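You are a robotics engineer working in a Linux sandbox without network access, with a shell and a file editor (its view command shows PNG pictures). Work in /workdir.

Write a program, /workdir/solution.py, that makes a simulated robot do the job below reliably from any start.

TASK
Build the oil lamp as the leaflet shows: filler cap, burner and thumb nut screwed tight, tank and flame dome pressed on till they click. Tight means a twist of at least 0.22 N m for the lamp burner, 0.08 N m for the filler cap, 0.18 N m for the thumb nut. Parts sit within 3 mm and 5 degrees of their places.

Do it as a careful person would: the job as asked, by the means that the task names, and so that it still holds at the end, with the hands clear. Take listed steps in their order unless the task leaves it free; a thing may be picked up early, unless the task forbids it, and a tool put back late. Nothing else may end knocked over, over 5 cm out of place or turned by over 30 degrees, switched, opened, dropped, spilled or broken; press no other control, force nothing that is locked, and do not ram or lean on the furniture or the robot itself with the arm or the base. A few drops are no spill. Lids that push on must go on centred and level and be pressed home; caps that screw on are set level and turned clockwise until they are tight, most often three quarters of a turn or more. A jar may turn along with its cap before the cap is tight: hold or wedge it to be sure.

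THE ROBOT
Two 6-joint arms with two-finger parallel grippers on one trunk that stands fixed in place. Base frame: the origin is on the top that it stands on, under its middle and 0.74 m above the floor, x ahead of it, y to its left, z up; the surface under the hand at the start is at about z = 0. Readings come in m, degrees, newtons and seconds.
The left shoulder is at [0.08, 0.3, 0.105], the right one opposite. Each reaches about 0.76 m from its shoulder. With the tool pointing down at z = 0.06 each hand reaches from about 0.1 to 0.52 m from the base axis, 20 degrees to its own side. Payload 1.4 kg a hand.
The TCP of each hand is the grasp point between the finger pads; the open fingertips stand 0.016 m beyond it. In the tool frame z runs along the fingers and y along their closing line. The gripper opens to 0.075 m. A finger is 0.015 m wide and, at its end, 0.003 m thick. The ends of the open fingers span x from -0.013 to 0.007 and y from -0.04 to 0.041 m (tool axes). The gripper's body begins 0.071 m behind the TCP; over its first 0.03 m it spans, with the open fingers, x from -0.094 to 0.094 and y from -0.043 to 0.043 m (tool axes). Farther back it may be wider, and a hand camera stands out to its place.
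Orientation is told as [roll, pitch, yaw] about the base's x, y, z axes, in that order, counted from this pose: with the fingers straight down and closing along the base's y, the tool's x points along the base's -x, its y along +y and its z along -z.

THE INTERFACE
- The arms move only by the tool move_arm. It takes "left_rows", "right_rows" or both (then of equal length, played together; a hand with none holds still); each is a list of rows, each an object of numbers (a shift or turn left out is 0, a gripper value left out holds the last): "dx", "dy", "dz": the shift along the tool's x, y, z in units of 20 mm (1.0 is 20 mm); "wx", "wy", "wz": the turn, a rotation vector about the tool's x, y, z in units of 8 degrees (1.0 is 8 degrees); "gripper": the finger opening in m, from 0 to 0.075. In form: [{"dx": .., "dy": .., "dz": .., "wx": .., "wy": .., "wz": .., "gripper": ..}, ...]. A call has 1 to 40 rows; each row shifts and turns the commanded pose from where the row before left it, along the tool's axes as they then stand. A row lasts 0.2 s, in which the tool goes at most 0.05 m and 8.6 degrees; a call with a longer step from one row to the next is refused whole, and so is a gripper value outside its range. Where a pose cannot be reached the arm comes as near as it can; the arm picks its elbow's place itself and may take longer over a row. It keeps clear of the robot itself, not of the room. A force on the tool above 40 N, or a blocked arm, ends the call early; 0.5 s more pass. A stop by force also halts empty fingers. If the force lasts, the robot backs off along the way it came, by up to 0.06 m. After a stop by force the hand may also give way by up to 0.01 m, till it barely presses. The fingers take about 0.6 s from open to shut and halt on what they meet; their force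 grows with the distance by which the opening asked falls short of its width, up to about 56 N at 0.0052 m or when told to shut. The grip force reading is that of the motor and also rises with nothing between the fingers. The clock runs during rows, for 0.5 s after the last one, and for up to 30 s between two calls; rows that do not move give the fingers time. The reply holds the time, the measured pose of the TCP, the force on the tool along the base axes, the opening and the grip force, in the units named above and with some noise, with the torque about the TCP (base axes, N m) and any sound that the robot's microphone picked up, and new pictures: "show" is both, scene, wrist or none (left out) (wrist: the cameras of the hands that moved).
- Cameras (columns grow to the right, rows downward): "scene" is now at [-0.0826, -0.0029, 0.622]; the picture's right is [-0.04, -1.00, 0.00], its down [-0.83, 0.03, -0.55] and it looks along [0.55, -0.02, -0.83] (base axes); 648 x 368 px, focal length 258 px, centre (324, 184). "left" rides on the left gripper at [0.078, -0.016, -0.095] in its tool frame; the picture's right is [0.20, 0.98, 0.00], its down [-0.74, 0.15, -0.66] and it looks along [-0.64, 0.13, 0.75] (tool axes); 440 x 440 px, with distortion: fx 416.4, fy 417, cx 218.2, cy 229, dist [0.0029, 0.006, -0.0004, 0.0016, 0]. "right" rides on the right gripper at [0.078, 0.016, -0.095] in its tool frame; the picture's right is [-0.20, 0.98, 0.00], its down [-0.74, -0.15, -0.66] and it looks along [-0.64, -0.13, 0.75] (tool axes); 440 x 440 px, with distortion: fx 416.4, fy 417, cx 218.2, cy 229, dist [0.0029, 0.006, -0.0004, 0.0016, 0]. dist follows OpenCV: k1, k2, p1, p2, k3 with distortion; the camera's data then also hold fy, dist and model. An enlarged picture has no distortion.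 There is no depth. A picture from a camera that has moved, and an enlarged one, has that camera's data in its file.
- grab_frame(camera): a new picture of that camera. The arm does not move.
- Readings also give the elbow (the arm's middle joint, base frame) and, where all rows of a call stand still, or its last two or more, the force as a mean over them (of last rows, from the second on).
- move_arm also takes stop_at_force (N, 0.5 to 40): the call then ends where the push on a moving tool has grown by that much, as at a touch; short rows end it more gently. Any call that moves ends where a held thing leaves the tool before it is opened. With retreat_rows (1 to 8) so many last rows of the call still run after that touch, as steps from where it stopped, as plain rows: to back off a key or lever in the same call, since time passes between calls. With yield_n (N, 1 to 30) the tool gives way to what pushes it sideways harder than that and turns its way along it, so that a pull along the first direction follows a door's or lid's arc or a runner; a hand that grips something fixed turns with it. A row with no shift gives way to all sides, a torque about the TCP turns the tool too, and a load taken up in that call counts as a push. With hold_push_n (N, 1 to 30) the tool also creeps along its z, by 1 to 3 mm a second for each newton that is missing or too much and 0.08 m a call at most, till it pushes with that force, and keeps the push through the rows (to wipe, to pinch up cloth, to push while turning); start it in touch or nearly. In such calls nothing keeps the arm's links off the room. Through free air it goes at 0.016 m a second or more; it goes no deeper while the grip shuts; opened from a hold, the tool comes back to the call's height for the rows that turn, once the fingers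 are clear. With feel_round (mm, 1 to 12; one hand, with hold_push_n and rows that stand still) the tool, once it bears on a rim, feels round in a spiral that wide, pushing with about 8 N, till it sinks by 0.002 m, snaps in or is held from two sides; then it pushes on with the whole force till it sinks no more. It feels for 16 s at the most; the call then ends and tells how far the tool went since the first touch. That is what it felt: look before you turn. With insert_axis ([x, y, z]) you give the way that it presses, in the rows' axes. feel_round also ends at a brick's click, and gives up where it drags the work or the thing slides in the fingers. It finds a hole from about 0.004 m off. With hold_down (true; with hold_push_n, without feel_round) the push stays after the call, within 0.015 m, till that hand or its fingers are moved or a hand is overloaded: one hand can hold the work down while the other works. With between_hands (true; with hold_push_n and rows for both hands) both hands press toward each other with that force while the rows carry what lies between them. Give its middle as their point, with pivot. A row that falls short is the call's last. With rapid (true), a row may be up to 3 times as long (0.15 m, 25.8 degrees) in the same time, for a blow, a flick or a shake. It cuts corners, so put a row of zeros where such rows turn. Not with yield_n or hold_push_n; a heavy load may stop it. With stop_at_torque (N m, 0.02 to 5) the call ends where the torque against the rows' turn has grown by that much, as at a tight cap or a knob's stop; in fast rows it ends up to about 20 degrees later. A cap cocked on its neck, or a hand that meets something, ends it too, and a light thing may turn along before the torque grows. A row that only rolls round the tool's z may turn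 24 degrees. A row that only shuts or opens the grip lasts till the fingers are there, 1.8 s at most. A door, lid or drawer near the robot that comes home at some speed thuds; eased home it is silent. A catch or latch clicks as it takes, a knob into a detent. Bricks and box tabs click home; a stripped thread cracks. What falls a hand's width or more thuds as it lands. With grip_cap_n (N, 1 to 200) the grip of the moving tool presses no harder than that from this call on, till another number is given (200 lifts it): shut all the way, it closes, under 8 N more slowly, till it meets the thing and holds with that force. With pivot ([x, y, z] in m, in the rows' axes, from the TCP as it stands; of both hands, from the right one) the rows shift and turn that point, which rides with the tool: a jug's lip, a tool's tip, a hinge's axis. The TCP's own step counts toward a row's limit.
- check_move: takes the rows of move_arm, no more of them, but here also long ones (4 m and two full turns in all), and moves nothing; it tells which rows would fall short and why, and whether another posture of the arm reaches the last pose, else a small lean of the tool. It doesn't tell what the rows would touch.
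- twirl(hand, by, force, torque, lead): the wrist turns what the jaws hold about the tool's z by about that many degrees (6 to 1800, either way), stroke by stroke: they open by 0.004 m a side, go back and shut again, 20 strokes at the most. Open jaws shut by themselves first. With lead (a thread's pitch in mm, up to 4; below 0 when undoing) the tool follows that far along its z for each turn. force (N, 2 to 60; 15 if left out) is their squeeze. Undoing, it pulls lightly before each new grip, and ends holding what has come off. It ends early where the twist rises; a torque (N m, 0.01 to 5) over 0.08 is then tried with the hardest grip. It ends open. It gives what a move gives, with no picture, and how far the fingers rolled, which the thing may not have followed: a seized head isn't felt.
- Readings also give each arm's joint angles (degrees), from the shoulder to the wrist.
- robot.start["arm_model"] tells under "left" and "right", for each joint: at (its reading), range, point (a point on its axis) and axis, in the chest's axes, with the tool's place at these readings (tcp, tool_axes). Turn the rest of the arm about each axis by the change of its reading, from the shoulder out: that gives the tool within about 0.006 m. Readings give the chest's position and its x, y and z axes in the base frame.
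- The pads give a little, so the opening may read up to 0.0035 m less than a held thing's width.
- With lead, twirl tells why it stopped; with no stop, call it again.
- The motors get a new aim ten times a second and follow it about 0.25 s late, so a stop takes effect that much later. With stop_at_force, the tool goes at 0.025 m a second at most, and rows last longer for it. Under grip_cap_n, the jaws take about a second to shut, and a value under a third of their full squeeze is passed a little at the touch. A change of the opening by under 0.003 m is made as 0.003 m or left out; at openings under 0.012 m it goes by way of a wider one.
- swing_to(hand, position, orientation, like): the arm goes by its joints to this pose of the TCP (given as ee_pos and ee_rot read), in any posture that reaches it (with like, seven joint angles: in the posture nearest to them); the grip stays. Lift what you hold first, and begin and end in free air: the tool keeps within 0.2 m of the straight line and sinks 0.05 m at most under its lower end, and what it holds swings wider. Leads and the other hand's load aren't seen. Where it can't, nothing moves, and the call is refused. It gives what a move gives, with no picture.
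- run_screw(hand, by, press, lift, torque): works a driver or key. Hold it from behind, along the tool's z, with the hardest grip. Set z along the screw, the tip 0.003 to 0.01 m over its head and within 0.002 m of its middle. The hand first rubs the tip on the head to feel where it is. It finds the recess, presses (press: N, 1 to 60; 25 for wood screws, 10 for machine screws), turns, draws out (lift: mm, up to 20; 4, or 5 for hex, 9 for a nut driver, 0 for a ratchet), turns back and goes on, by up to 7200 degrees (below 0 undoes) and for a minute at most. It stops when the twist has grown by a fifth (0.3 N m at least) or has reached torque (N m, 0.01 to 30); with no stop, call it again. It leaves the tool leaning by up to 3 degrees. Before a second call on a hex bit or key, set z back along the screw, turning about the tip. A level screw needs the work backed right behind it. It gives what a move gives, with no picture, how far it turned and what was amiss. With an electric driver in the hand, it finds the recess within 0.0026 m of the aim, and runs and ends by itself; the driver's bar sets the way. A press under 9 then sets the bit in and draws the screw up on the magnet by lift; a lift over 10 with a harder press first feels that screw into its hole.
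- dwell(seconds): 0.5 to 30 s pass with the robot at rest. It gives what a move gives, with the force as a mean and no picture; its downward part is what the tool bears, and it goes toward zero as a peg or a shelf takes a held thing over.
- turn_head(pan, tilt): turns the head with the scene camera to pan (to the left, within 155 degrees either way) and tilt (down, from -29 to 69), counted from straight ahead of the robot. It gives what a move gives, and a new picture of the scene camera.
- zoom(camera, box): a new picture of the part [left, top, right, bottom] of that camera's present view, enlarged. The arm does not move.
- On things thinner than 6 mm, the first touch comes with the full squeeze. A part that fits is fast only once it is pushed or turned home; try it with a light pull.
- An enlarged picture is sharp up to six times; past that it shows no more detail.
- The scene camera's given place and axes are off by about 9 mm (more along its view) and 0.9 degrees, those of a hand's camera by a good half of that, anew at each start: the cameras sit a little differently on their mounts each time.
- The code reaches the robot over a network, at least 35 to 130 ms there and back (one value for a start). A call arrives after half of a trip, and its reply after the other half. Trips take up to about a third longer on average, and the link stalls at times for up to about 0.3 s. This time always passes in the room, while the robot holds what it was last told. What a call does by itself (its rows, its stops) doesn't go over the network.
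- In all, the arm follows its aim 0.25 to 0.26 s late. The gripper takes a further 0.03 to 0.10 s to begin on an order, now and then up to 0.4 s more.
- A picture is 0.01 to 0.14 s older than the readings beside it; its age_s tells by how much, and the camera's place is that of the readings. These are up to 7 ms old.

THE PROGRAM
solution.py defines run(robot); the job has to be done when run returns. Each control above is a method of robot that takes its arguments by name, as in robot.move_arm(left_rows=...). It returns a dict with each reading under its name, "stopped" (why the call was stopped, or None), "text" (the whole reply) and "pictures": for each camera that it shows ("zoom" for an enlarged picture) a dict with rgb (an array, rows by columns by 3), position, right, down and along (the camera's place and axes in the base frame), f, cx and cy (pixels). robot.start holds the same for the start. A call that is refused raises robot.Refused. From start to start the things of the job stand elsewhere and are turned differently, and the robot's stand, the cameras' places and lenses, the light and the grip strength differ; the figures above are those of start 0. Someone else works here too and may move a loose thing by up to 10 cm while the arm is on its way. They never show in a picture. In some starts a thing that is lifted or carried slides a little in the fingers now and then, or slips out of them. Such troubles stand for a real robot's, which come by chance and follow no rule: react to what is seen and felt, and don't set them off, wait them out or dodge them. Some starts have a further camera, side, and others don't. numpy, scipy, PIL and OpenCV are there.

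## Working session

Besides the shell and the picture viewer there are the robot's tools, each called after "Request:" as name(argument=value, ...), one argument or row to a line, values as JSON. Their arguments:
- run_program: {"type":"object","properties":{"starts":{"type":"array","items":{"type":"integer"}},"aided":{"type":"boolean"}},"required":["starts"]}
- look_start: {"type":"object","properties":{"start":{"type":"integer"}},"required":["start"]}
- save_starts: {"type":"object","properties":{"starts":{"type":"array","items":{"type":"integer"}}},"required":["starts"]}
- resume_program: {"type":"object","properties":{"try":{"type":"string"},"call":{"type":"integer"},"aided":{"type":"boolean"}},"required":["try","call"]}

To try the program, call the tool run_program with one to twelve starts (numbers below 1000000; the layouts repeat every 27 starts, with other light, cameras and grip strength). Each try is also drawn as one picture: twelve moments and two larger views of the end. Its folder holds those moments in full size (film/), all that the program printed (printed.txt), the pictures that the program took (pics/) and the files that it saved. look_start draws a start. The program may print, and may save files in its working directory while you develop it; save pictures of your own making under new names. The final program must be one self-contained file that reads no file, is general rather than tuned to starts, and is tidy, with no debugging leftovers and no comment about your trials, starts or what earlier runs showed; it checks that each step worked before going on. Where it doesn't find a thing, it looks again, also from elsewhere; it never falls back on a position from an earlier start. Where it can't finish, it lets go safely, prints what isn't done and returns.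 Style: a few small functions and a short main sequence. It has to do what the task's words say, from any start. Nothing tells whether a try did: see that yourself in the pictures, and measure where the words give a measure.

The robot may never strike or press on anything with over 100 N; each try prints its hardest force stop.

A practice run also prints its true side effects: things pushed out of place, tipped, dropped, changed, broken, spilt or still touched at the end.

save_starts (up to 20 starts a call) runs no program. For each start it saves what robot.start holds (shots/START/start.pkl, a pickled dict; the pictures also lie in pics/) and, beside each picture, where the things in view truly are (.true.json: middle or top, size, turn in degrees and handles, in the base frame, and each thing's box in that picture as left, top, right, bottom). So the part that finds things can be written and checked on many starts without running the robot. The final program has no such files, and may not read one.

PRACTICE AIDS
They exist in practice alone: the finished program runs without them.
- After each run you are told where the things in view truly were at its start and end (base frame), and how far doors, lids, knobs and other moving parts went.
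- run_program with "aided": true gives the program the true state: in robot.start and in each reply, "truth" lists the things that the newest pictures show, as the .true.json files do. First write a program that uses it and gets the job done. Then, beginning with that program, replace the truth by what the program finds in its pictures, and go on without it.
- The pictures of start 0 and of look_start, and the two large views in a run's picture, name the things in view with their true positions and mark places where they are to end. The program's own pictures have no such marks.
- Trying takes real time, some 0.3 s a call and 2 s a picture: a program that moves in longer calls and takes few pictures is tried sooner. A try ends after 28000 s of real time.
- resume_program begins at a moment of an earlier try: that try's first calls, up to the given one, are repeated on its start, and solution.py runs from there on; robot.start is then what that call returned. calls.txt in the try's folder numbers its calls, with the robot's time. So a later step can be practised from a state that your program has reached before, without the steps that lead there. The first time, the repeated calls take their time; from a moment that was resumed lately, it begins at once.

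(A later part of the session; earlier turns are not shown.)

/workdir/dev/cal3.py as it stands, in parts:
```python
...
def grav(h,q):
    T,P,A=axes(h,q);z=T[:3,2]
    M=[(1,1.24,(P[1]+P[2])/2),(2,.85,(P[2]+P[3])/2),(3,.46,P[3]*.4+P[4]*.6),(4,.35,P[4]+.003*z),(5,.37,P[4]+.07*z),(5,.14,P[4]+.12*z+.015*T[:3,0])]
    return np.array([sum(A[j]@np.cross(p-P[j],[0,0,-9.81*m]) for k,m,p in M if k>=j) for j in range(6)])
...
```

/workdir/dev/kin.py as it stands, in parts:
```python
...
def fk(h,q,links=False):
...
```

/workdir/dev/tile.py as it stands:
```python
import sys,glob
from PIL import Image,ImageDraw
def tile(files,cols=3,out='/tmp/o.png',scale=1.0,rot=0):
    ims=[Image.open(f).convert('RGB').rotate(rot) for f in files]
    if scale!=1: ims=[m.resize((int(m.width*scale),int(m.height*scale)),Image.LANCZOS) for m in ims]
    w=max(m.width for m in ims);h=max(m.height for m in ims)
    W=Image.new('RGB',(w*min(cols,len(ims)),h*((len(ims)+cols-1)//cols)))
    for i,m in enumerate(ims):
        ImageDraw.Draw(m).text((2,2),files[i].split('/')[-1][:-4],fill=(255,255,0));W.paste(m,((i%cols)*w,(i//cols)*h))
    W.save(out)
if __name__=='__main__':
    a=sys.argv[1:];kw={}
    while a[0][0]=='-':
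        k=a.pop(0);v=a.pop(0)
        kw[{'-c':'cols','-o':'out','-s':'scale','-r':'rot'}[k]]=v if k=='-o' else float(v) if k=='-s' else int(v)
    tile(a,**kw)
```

View /tmp/a.png

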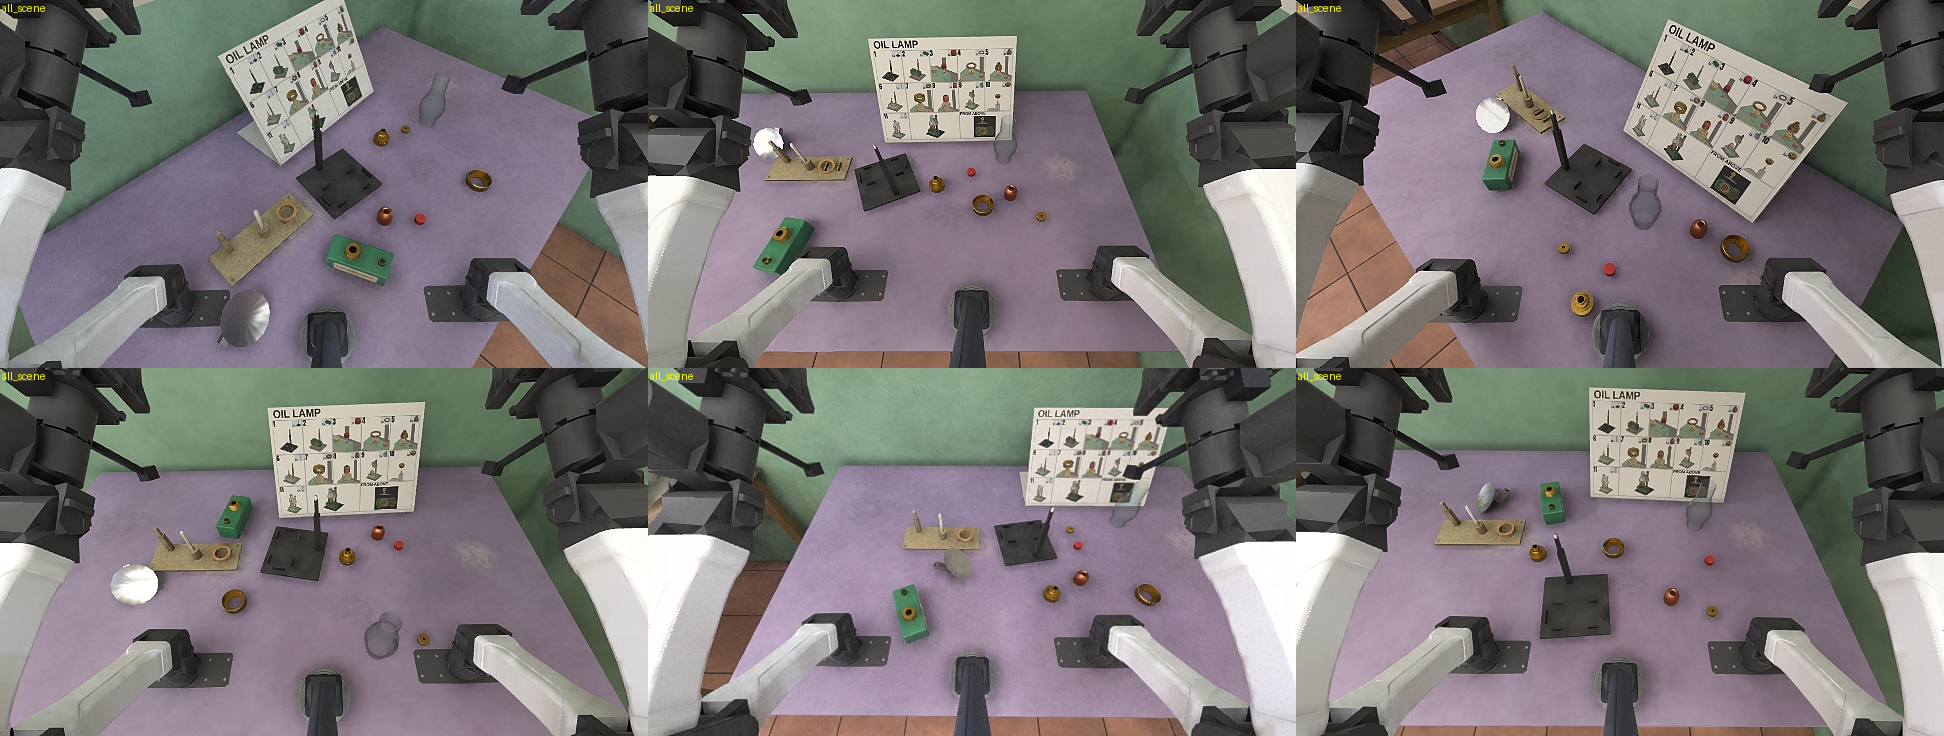

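View /tmp/b.png

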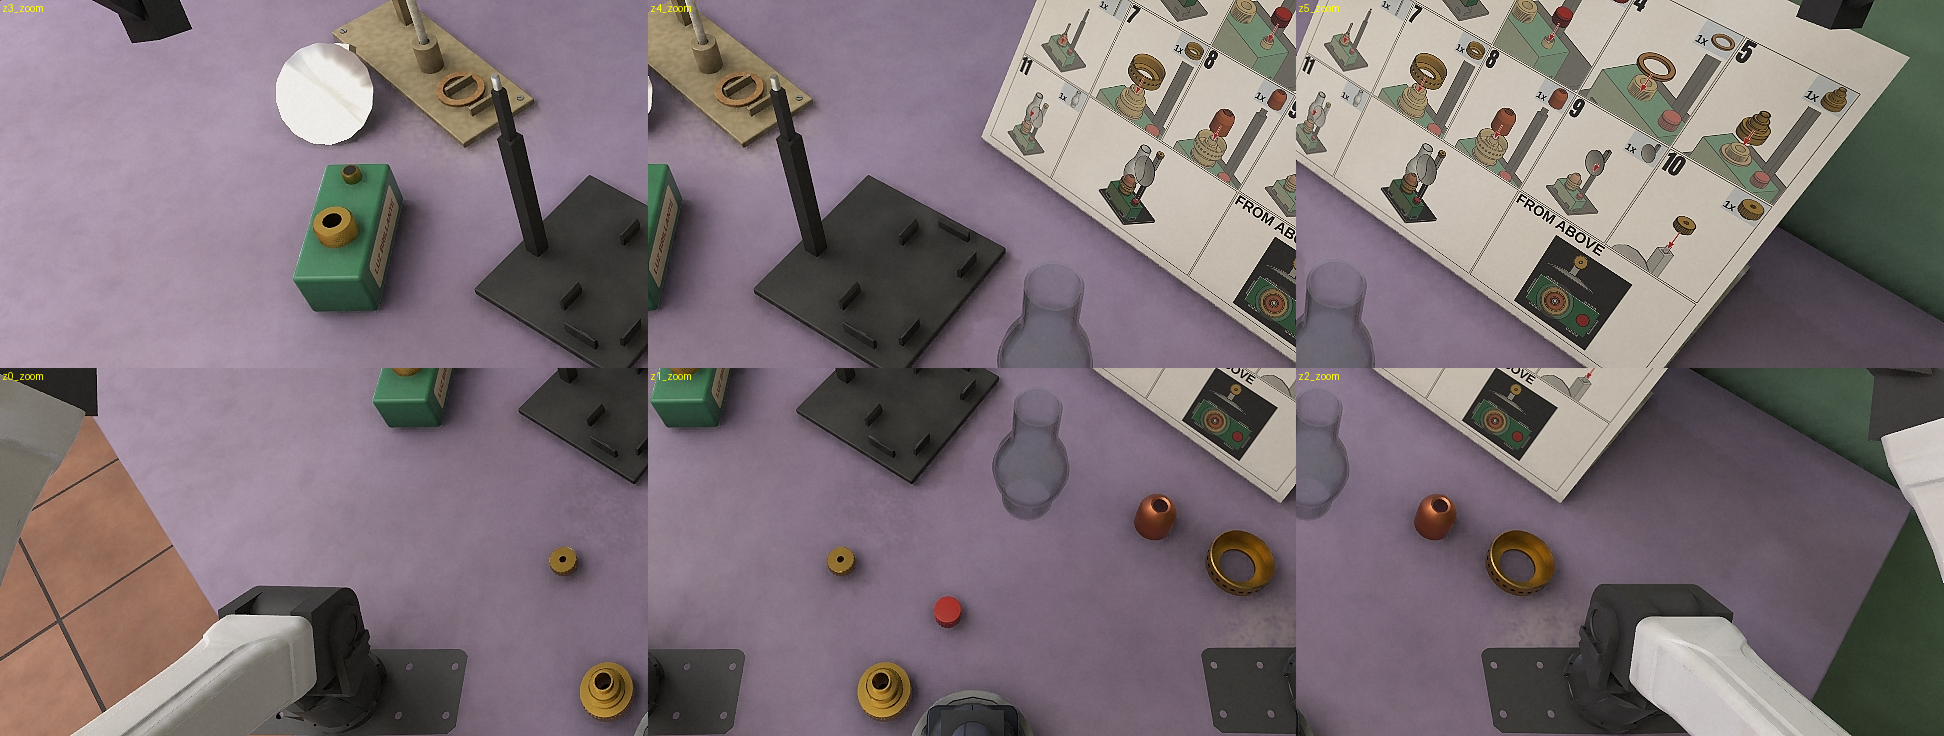

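```bash
mkdir -p /workdir/src; cd /workdir/src; cat > a_geometry.py <<'E'
"""Builds the oil lamp as the leaflet shows.

Every thing on the table has a mesh whose edges are fitted to the pictures.  One Kalman filter
holds the places of the things together with the errors of the arms and the cameras, so each
picture improves both.  Lengths are in m (shapes in mm) and angles in degrees.
"""
import itertools

import cv2
import numpy as np
from scipy.spatial import ConvexHull
from scipy.spatial.transform import Rotation

cv2.setNumThreads(1)
MM = 1e-3
UP = np.array([0.0, 0.0, 1.0])


class Trouble(Exception):
    """A step did not work out."""


# ---------------------------------------------------------------- poses

def turn(axis, degrees):
    """Pose that turns about the x, y or z axis (0, 1, 2)."""
    c, s = np.cos(np.radians(degrees)), np.sin(np.radians(degrees))
    i, j = (axis + 1) % 3, (axis + 2) % 3
    T = np.eye(4)
    T[i, i], T[i, j], T[j, i], T[j, j] = c, -s, s, c
    return T


def shift(x=0.0, y=0.0, z=0.0):
    T = np.eye(4)
    T[:3, 3] = x, y, z
    return T


def inverse(T):
    out = np.eye(4)
    out[:3, :3] = T[:3, :3].T
    out[:3, 3] = -T[:3, :3].T @ T[:3, 3]
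    return out


def carry(T, points):
    return np.asarray(points, float) @ T[:3, :3].T + T[:3, 3]


def nudged(T, step):
    """T turned about its own origin by step[:3] (radians) and shifted by step[3:]."""
    out = T.copy()
    out[:3, :3] = cv2.Rodrigues(np.array(step[:3], float))[0] @ T[:3, :3]
    out[:3, 3] += step[3:]
    return out


def between(A, B):
    """The step that nudges A into B."""
    return np.r_[Rotation.from_matrix(B[:3, :3] @ A[:3, :3].T).as_rotvec(), B[:3, 3] - A[:3, 3]]


def straight(A, B, step=0.01, angle=4.0):
    """Poses on the straight way from A (left out) to B."""
    d = between(A, B)
    n = int(np.ceil(max(length(d[3:]) / step, np.degrees(length(d[:3])) / angle, 1e-6)))
    return [nudged(A, d * (i + 1) / n) for i in range(n)]


def length(v):
    return np.sqrt(np.sum(np.square(v), axis=-1))


def unit(v):
    return v / np.maximum(length(v), 1e-12)[..., None]


def heading(v):
    return np.degrees(np.arctan2(v[1], v[0]))


def lean(T):
    """Angle between a pose's z axis and the vertical."""
    return np.degrees(np.arccos(np.clip(T[2, 2], -1, 1)))


def wrapped(degrees):
    return (degrees + 180) % 360 - 180


# ---------------------------------------------------------------- the arms' geometry

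SIDE = {"left": -1, "right": 1}
DOWN = np.diag([-1.0, 1.0, -1.0, 1.0])
LOWEST = np.array([-148.0, -88, 2, -88, 2, -118])
HIGHEST = np.array([173.0, 118, 175, 88, 178, 118])
UPPER_ARM, FOREARM, WRIST, HAND = 0.264, (0.245, 0.06), 0.074, (0.044, 0.0, 0.1663)
LINK_MASSES = np.array([1.24, 0.85, 0.46, 0.35, 0.51])


def base_of(hand):
    return np.array([0.06, -0.3 * SIDE[hand], 0.105])


def chain(hand, q):
    """Pose of the TCP, and a point and the direction of each joint's axis."""
    s = SIDE[hand]
    foot = shift(*base_of(hand)) @ turn(2, s * q[0])
    shoulder = foot @ shift(0.02) @ turn(1, q[1])
    elbow = shoulder @ shift(z=UPPER_ARM) @ turn(1, q[2] - 90)
    pitch = elbow @ shift(FOREARM[0], 0, FOREARM[1]) @ turn(1, q[3] - 90)
    roll = pitch @ shift(z=-WRIST) @ turn(0, -s * (q[4] - 90)) @ turn(2, -s * q[5]) @ DOWN
    points = np.array([T[:3, 3] for T in (foot, shoulder, elbow, pitch, roll, roll)])
    across = foot[:3, 1]
    axes = np.array([s * UP, across, across, across, -s * pitch[:3, 0], s * roll[:3, 2]])
    return roll @ shift(*HAND), points, axes


def tool_pose(hand, q):
    return chain(hand, q)[0]


def joints_for(hand, T):
    """Joint angles that give this pose of the TCP; NaN where it is out of reach."""
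    s = SIDE[hand]
    wrist = T[:3, 3] - T[:3, :3] @ HAND - base_of(hand)
    azimuth = heading(wrist)
    M = turn(2, -azimuth) @ T @ DOWN
    pitch = np.arctan2(M[0, 2], M[2, 2])
    out = np.hypot(*wrist[:2]) - 0.02 + WRIST * np.sin(pitch)
    up = wrist[2] + WRIST * np.cos(pitch)
    fore = np.hypot(*FOREARM)
    cosine = (out ** 2 + up ** 2 - UPPER_ARM ** 2 - fore ** 2) / (2 * UPPER_ARM * fore)
    if abs(cosine) > 1:
        return np.full(6, np.nan)
    bend = np.arccos(cosine)
    shoulder = np.arctan2(out, up) - np.arctan2(fore * np.sin(bend), UPPER_ARM + fore * cosine)
    elbow = bend + np.arctan2(FOREARM[1], FOREARM[0])
    return np.degrees([s * np.radians(azimuth), shoulder, elbow, pitch + np.pi - shoulder - elbow,
                       np.pi / 2 + s * np.arcsin(np.clip(M[1, 2], -1, 1)), -s * np.arctan2(M[1, 0], M[1, 1])])


def joint_room(q):
    """Degrees to the nearest end stop of a joint."""
    return np.nan_to_num(np.minimum(q - LOWEST, HIGHEST - q).min(), nan=-99.0)


def weight_torques(hand, q):
    """What the arm's own weight lays on each joint, in N m."""
    T, points, axes = chain(hand, q)
    middles = np.vstack([(points[1:4] + points[2:5]) / 2, points[4], points[4] + 0.084 * T[:3, 2]])
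    borne = LINK_MASSES * (np.arange(1, 6) >= np.arange(6)[:, None])
    levers = borne @ middles - borne.sum(1)[:, None] * points
    return np.sum(axes * np.cross(levers, -9.81 * UP), axis=1)


def pose_of(position, rpy):
    return shift(*position) @ turn(2, rpy[2]) @ turn(1, rpy[1]) @ turn(0, rpy[0]) @ DOWN


def camera_pose(picture):
    u, _, v = np.linalg.svd(np.array([picture["right"], picture["down"], picture["along"]]).T)
    T = shift(*picture["position"])
    T[:3, :3] = u @ v
    return T


# ---------------------------------------------------------------- meshes

def lathe(profile, at=(0, 0, 0), sides=36):
    """Solid of revolution from a closed, counter-clockwise loop of (radius, height)."""
    r, z = np.array(profile, float).T
    a = np.arange(sides)[:, None] * 2 * np.pi / sides
    r = np.maximum(r, 0.01)
    points = np.stack([r * np.cos(a), r * np.sin(a), z + 0 * a], axis=-1).reshape(-1, 3)
    here = np.arange(len(points)).reshape(sides, -1)
    beside, above = np.roll(here, -1, 0), np.roll(here, -1, 1)
    across = np.roll(beside, -1, 1)
    faces = np.stack([here, beside, across, here, across, above], axis=-1).reshape(-1, 3)
    return points + at, faces


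def hull(points):
    points = np.array(points, float)
    solid = ConvexHull(points)
    a, b, c = points[solid.simplices.T]
    outward = np.sum(np.cross(b - a, c - a) * solid.equations[:, :3], axis=1) > 0
    return points, np.where(outward[:, None], solid.simplices, solid.simplices[:, ::-1])


def corners(xs, ys, zs):
    return np.array(list(itertools.product(xs, ys, zs)), float)


def box(xs, ys, zs, rounding=0.0):
    if not rounding:
        return hull(corners(xs, ys, zs))
    octant = unit(np.array([v for v in itertools.product(range(4), repeat=3) if sum(v) == 3], float))
    signs = corners((-1, 1), (-1, 1), (-1, 1))
    return hull((corners(xs, ys, zs)[:, None] + rounding * signs[:, None] * (octant - 1)).reshape(-1, 3))


def placed(T, solid):
    return carry(T, solid[0]), solid[1]


class Mesh:
    """Triangles of several solids (given in mm), with the two faces that meet at each edge."""

    def __init__(self, *solids):
        starts = np.cumsum([0] + [len(points) for points, _ in solids])
        self.points = np.vstack([points for points, _ in solids]) * MM
        self.faces = np.vstack([faces + start for (_, faces), start in zip(solids, starts)])
        a, b, c = self.points[self.faces.T]
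        normals = np.cross(b - a, c - a)
        self.normals, self.areas, self.middles = unit(normals), length(normals) / 2, (a + b + c) / 3
        ends = np.sort(np.stack([self.faces, np.roll(self.faces, -1, 1)], axis=-1).reshape(-1, 2))
        order = np.lexsort(ends.T)
        self.edges, self.sides = ends[order[::2]], order.reshape(-1, 2) // 3
        self.sharp = np.sum(np.prod(self.normals[self.sides], axis=1), axis=1) < np.cos(np.radians(40))
        self.centre = (self.points.min(0) + self.points.max(0)) / 2
        self.radius = length(self.points - self.centre).max()

    def facing(self, eye):
        return np.sum(self.normals * (eye - self.middles), axis=1) > 0

    def outline(self, eye, count):
        """Points spread over the edges that may show from eye: edge numbers and fractions."""
        front = self.facing(eye)[self.sides]
        chosen = np.flatnonzero((front[:, 0] != front[:, 1]) | (self.sharp & front.any(1)))
        a, b = self.points[self.edges[chosen].T]
        seen = length(unit(a - eye) - unit(b - eye))
        ends = np.cumsum(seen)
        along = (np.arange(count) + 0.5) * ends[-1] / count
        i = np.searchsorted(ends, along)
        return chosen[i], 1 - (ends[i] - along) / seen[i]

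    def hides(self, T, points):
        """Which points lie behind the mesh, with T and the points in a camera's frame."""
        centre = carry(T, self.centre)
        beside = length(np.cross(unit(points), centre)) > self.radius
        hidden = np.zeros(len(points), bool)
        if beside.all():
            return hidden
        a, b, c = carry(T, self.points)[self.faces[self.facing(inverse(T)[:3, 3])].T]
        planes = [np.cross(b, a), np.cross(c, b), np.cross(a, c)]
        rays = points[~beside]
        ray, face = np.nonzero((rays @ planes[0].T >= 0) & (rays @ planes[1].T >= 0) & (rays @ planes[2].T >= 0))
        share = np.sum(a * planes[1], axis=1)[face] / np.sum(rays[ray] * sum(planes)[face], axis=1)
        hidden[np.flatnonzero(~beside)[ray[(1 - share) * length(rays[ray]) > 0.3 * MM]]] = True
        return hidden
E
cat > /workdir/dev/t1.py <<'E'
import sys;sys.path[:0]=['/workdir/src','/workdir/dev']
from a_geometry import *
import kin,cal3,time
rng=np.random.default_rng(0)
for h in SIDE:
  for i in range(2):
    q=rng.uniform([-90,0,40,-60,20,-100],[90,60,120,60,160,100]);print(abs(tool_pose(h,q)-kin.fk(h,q)).max(),abs(joints_for(h,kin.fk(h,q))-q).max(),weight_torques(h,q),cal3.grav(h,q))
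t=time.time()
for i in range(1000): chain(h,q)
print(time.time()-t);T=tool_pose(h,q);t=time.time()
for i in range(1000): joints_for(h,T)
print(time.time()-t)
m=Mesh(lathe([(0,0),(10,0),(10,10),(0,10)]));print(m.normals[:8].round(2),m.sharp.sum())
print(m.hides(shift(0,0,.1),np.array([[0,0.001,.2],[0,0.001,.09],[.05,0,.2],[.001,.001,.1001]])))
E
cd /workdir/dev; python3 t1.py
```

```text
3.3306690738754696e-16 7.815970093361102e-14 [ 0.      5.1326  3.1182  0.0277  0.2911 -0.    ] [ 0.      5.1366  3.1223  0.0317  0.2826 -0.0024]
1.942890293094024e-16 2.842170943040401e-14 [ 0.      8.9684  3.97    0.0101 -0.2931 -0.    ] [ 0.      8.972   3.9736  0.0138 -0.3139 -0.0022]
1.1102230246251565e-16 7.105427357601002e-15 [0.     5.4928 5.2388 0.9283 0.1557 0.    ] [ 0.      5.5389  5.2848  0.9743  0.1581 -0.0102]
2.498001805406602e-16 7.105427357601002e-15 [0.     7.0329 3.938  0.4506 0.1572 0.    ] [ 0.      7.067   3.9721  0.4847  0.152  -0.0106]
0.0478513240814209
0.023885011672973633
[[ 0.    0.   -1.  ]
 [ 0.    0.   -1.  ]
 [ 1.    0.09  0.  ]
 [ 1.    0.09 -0.  ]
 [ 0.    0.    1.  ]
 [ 0.    0.    1.  ]
 [-1.   -0.09  0.  ]
 [-1.   -0.09 -0.  ]] 144
[ True False False False]
```

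```bash
cd /workdir; ls src dev | tr '\n' ' '; wc -l src/*.py; python3 - <<'E'
import pickle,numpy as np
for run in ['005_start0','008_start0','005_start13']:
    L=pickle.load(open(f'runs/{run}/log.pkl','rb'))
    print(run,[(d['tag'],d.get('hand','')[:1]) for d in L])
d=L[3];print({k:(v if k!='rgb' else np.asarray(v).shape) for k,v in d['pictures']['zoom'].items()})
for t in L[0]['truth']: print(t)
E
```

```text
dev: __pycache__ cal.pkl cal1.py cal2.py cal3.pkl cal3.py cal4.py cal5.pkl cal5.py cal_a.pkl k0.py kin.py kp1.py kp2.py kp3.py lib0.py ref.png self1.py t1.py tile.py  src: a_geometry.py 252 src/a_geometry.py
005_start0 [('start', ''), ('dome22', 'r'), ('dome45', 'r'), ('dome80', 'r'), ('cap22', 'r'), ('cap45', 'r'), ('cap80', 'r'), ('burner22', 'r'), ('burner45', 'r'), ('burner80', 'r'), ('nut22', 'r'), ('nut45', 'r'), ('nut80', 'r'), ('glass22', 'r'), ('glass45', 'r'), ('glass80', 'r'), ('collar45', 'r'), ('collar80', 'r'), ('stand0', 'r'), ('stand1', 'r'), ('stand2', 'r'), ('stand3', 'r'), ('post0', 'r'), ('post1', 'r'), ('tank0', 'l'), ('tank1', 'l'), ('tank2', 'l'), ('tank3', 'l'), ('washer45', 'l'), ('washer80', 'l'), ('wick22', 'l'), ('wick45', 'l'), ('wick80', 'l'), ('refl22', 'l'), ('refl45', 'l'), ('refl80', 'l'), ('refl_90', 'l'), ('refl_270', 'l'), ('grip1', 'l'), ('grip2', 'l')]
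008_start0 [('start', ''), ('nut30', 'r'), ('nut45', 'r'), ('nut80', 'r'), ('glass15', 'r'), ('glass30', 'r'), ('glass45', 'r'), ('glass80', 'r'), ('collar45', 'r'), ('collar80', 'r'), ('stand0', 'r'), ('stand1', 'r'), ('stand2', 'r'), ('stand3', 'r'), ('post0', 'r'), ('post1', 'r'), ('post2', 'r'), ('grip0', 'l'), ('grip1', 'l'), ('grip2', 'l'), ('pre', ''), ('shut', ''), ('lift5', ''), ('lift10', ''), ('lift20', ''), ('lift30', ''), ('lift0', ''), ('slide', ''), ('turn', ''), ('slide2', '')]
005_start13 [('start', ''), ('refl25_90', 'l'), ('refl25_135', 'l'), ('refl25_180', 'l'), ('refl25_225', 'l'), ('refl25_270', 'l'), ('refl50_0', 'l'), ('refl50_60', 'l'), ('refl50_120', 'l'), ('refl50_180', 'l'), ('refl50_240', 'l'), ('refl50_300', 'l'), ('refl85_180', 'l')]
{'position': array([0.1332, 0.4247, 0.1295]), 'right': array([0.8507, 0.5245, 0.0365]), 'down': array([ 0.2345, -0.4408,  0.8665]), 'along': array([ 0.4705, -0.7285, -0.498 ]), 'f': 580.3, 'cx': 202.5, 'cy': 225.3, 'age_s': 0.024, 'rgb': (440, 440, 3)}
{'name': 'lamp stand', 'centre': [0.394, -0.045, 0.106], 'size': [0.162, 0.158, 0.211], 'yaw': -120.0, 'tilt': 0, 'foot_top_z': [0.0, 0.211]}
{'name': 'cork washer', 'centre': [0.405, 0.125, 0.02], 'size': [0.05, 0.05, 0.004], 'yaw': -90.0, 'tilt': 0, 'foot_top_z': [0.018, 0.022]}
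{'name': 'lamp wick', 'centre': [0.405, 0.195, 0.06], 'size': [0.009, 0.009, 0.104], 'yaw': -90.0, 'tilt': 0, 'foot_top_z': [0.008, 0.112]}
{'name': 'chimney collar', 'centre': [0.278, -0.23, 0.01], 'size': [0.058, 0.058, 0.02], 'yaw': 132.0, 'tilt': 0, 'foot_top_z': [0.0, 0.02]}
{'name': 'glass chimney', 'centre': [0.374, -0.38, 0.08], 'size': [0.072, 0.072, 0.16], 'yaw': -128.0, 'tilt': 0, 'foot_top_z': [0.0, 0.16]}
{'name': 'tin reflector', 'centre': [0.245, 0.267, 0.016], 'size': [0.1, 0.046, 0.106], 'yaw': -39.0, 'tilt': 52, 'foot_top_z': [-0.035, 0.067]}
{'name': 'oil tank', 'centre': [0.152, 0.044, 0.033], 'size': [0.13, 0.058, 0.066], 'yaw': 130.0, 'tilt': 0, 'foot_top_z': [0.0, 0.066]}
{'name': 'lamp burner', 'centre': [0.481, -0.327, 0.022], 'size': [0.044, 0.044, 0.044], 'yaw': -48.0, 'tilt': 0, 'foot_top_z': [0.0, 0.044]}
{'name': 'flame dome', 'centre': [0.392, -0.229, 0.02], 'size': [0.036, 0.036, 0.039], 'yaw': -85.0, 'tilt': 0, 'foot_top_z': [0.0, 0.039]}
{'name': 'filler cap', 'centre': [0.474, -0.23, 0.008], 'size': [0.025, 0.025, 0.015], 'yaw': 14.0, 'tilt': 0, 'foot_top_z': [0.0, 0.015]}
{'name': 'thumb nut', 'centre': [0.204, -0.059, 0.007], 'size': [0.026, 0.026, 0.014], 'yaw': -167.0, 'tilt': 0, 'foot_top_z': [0.0, 0.014]}
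{'name': 'leaflet', 'centre': [0.658, -0.222, 0.133], 'size': [0.42, 0.193, 0.265], 'yaw': -94.0, 'tilt': 0, 'foot_top_z': [0.0, 0.265]}
```

```bash
cd /workdir/runs; python3 ../dev/tile.py -c 4 -o /tmp/a.png 007_start0/fing{75,40,20,0}_right.png 008_start0/grip{0,1,2}_zoom.png 010_start7/fing50_left.png
```

```text
(no output)
```

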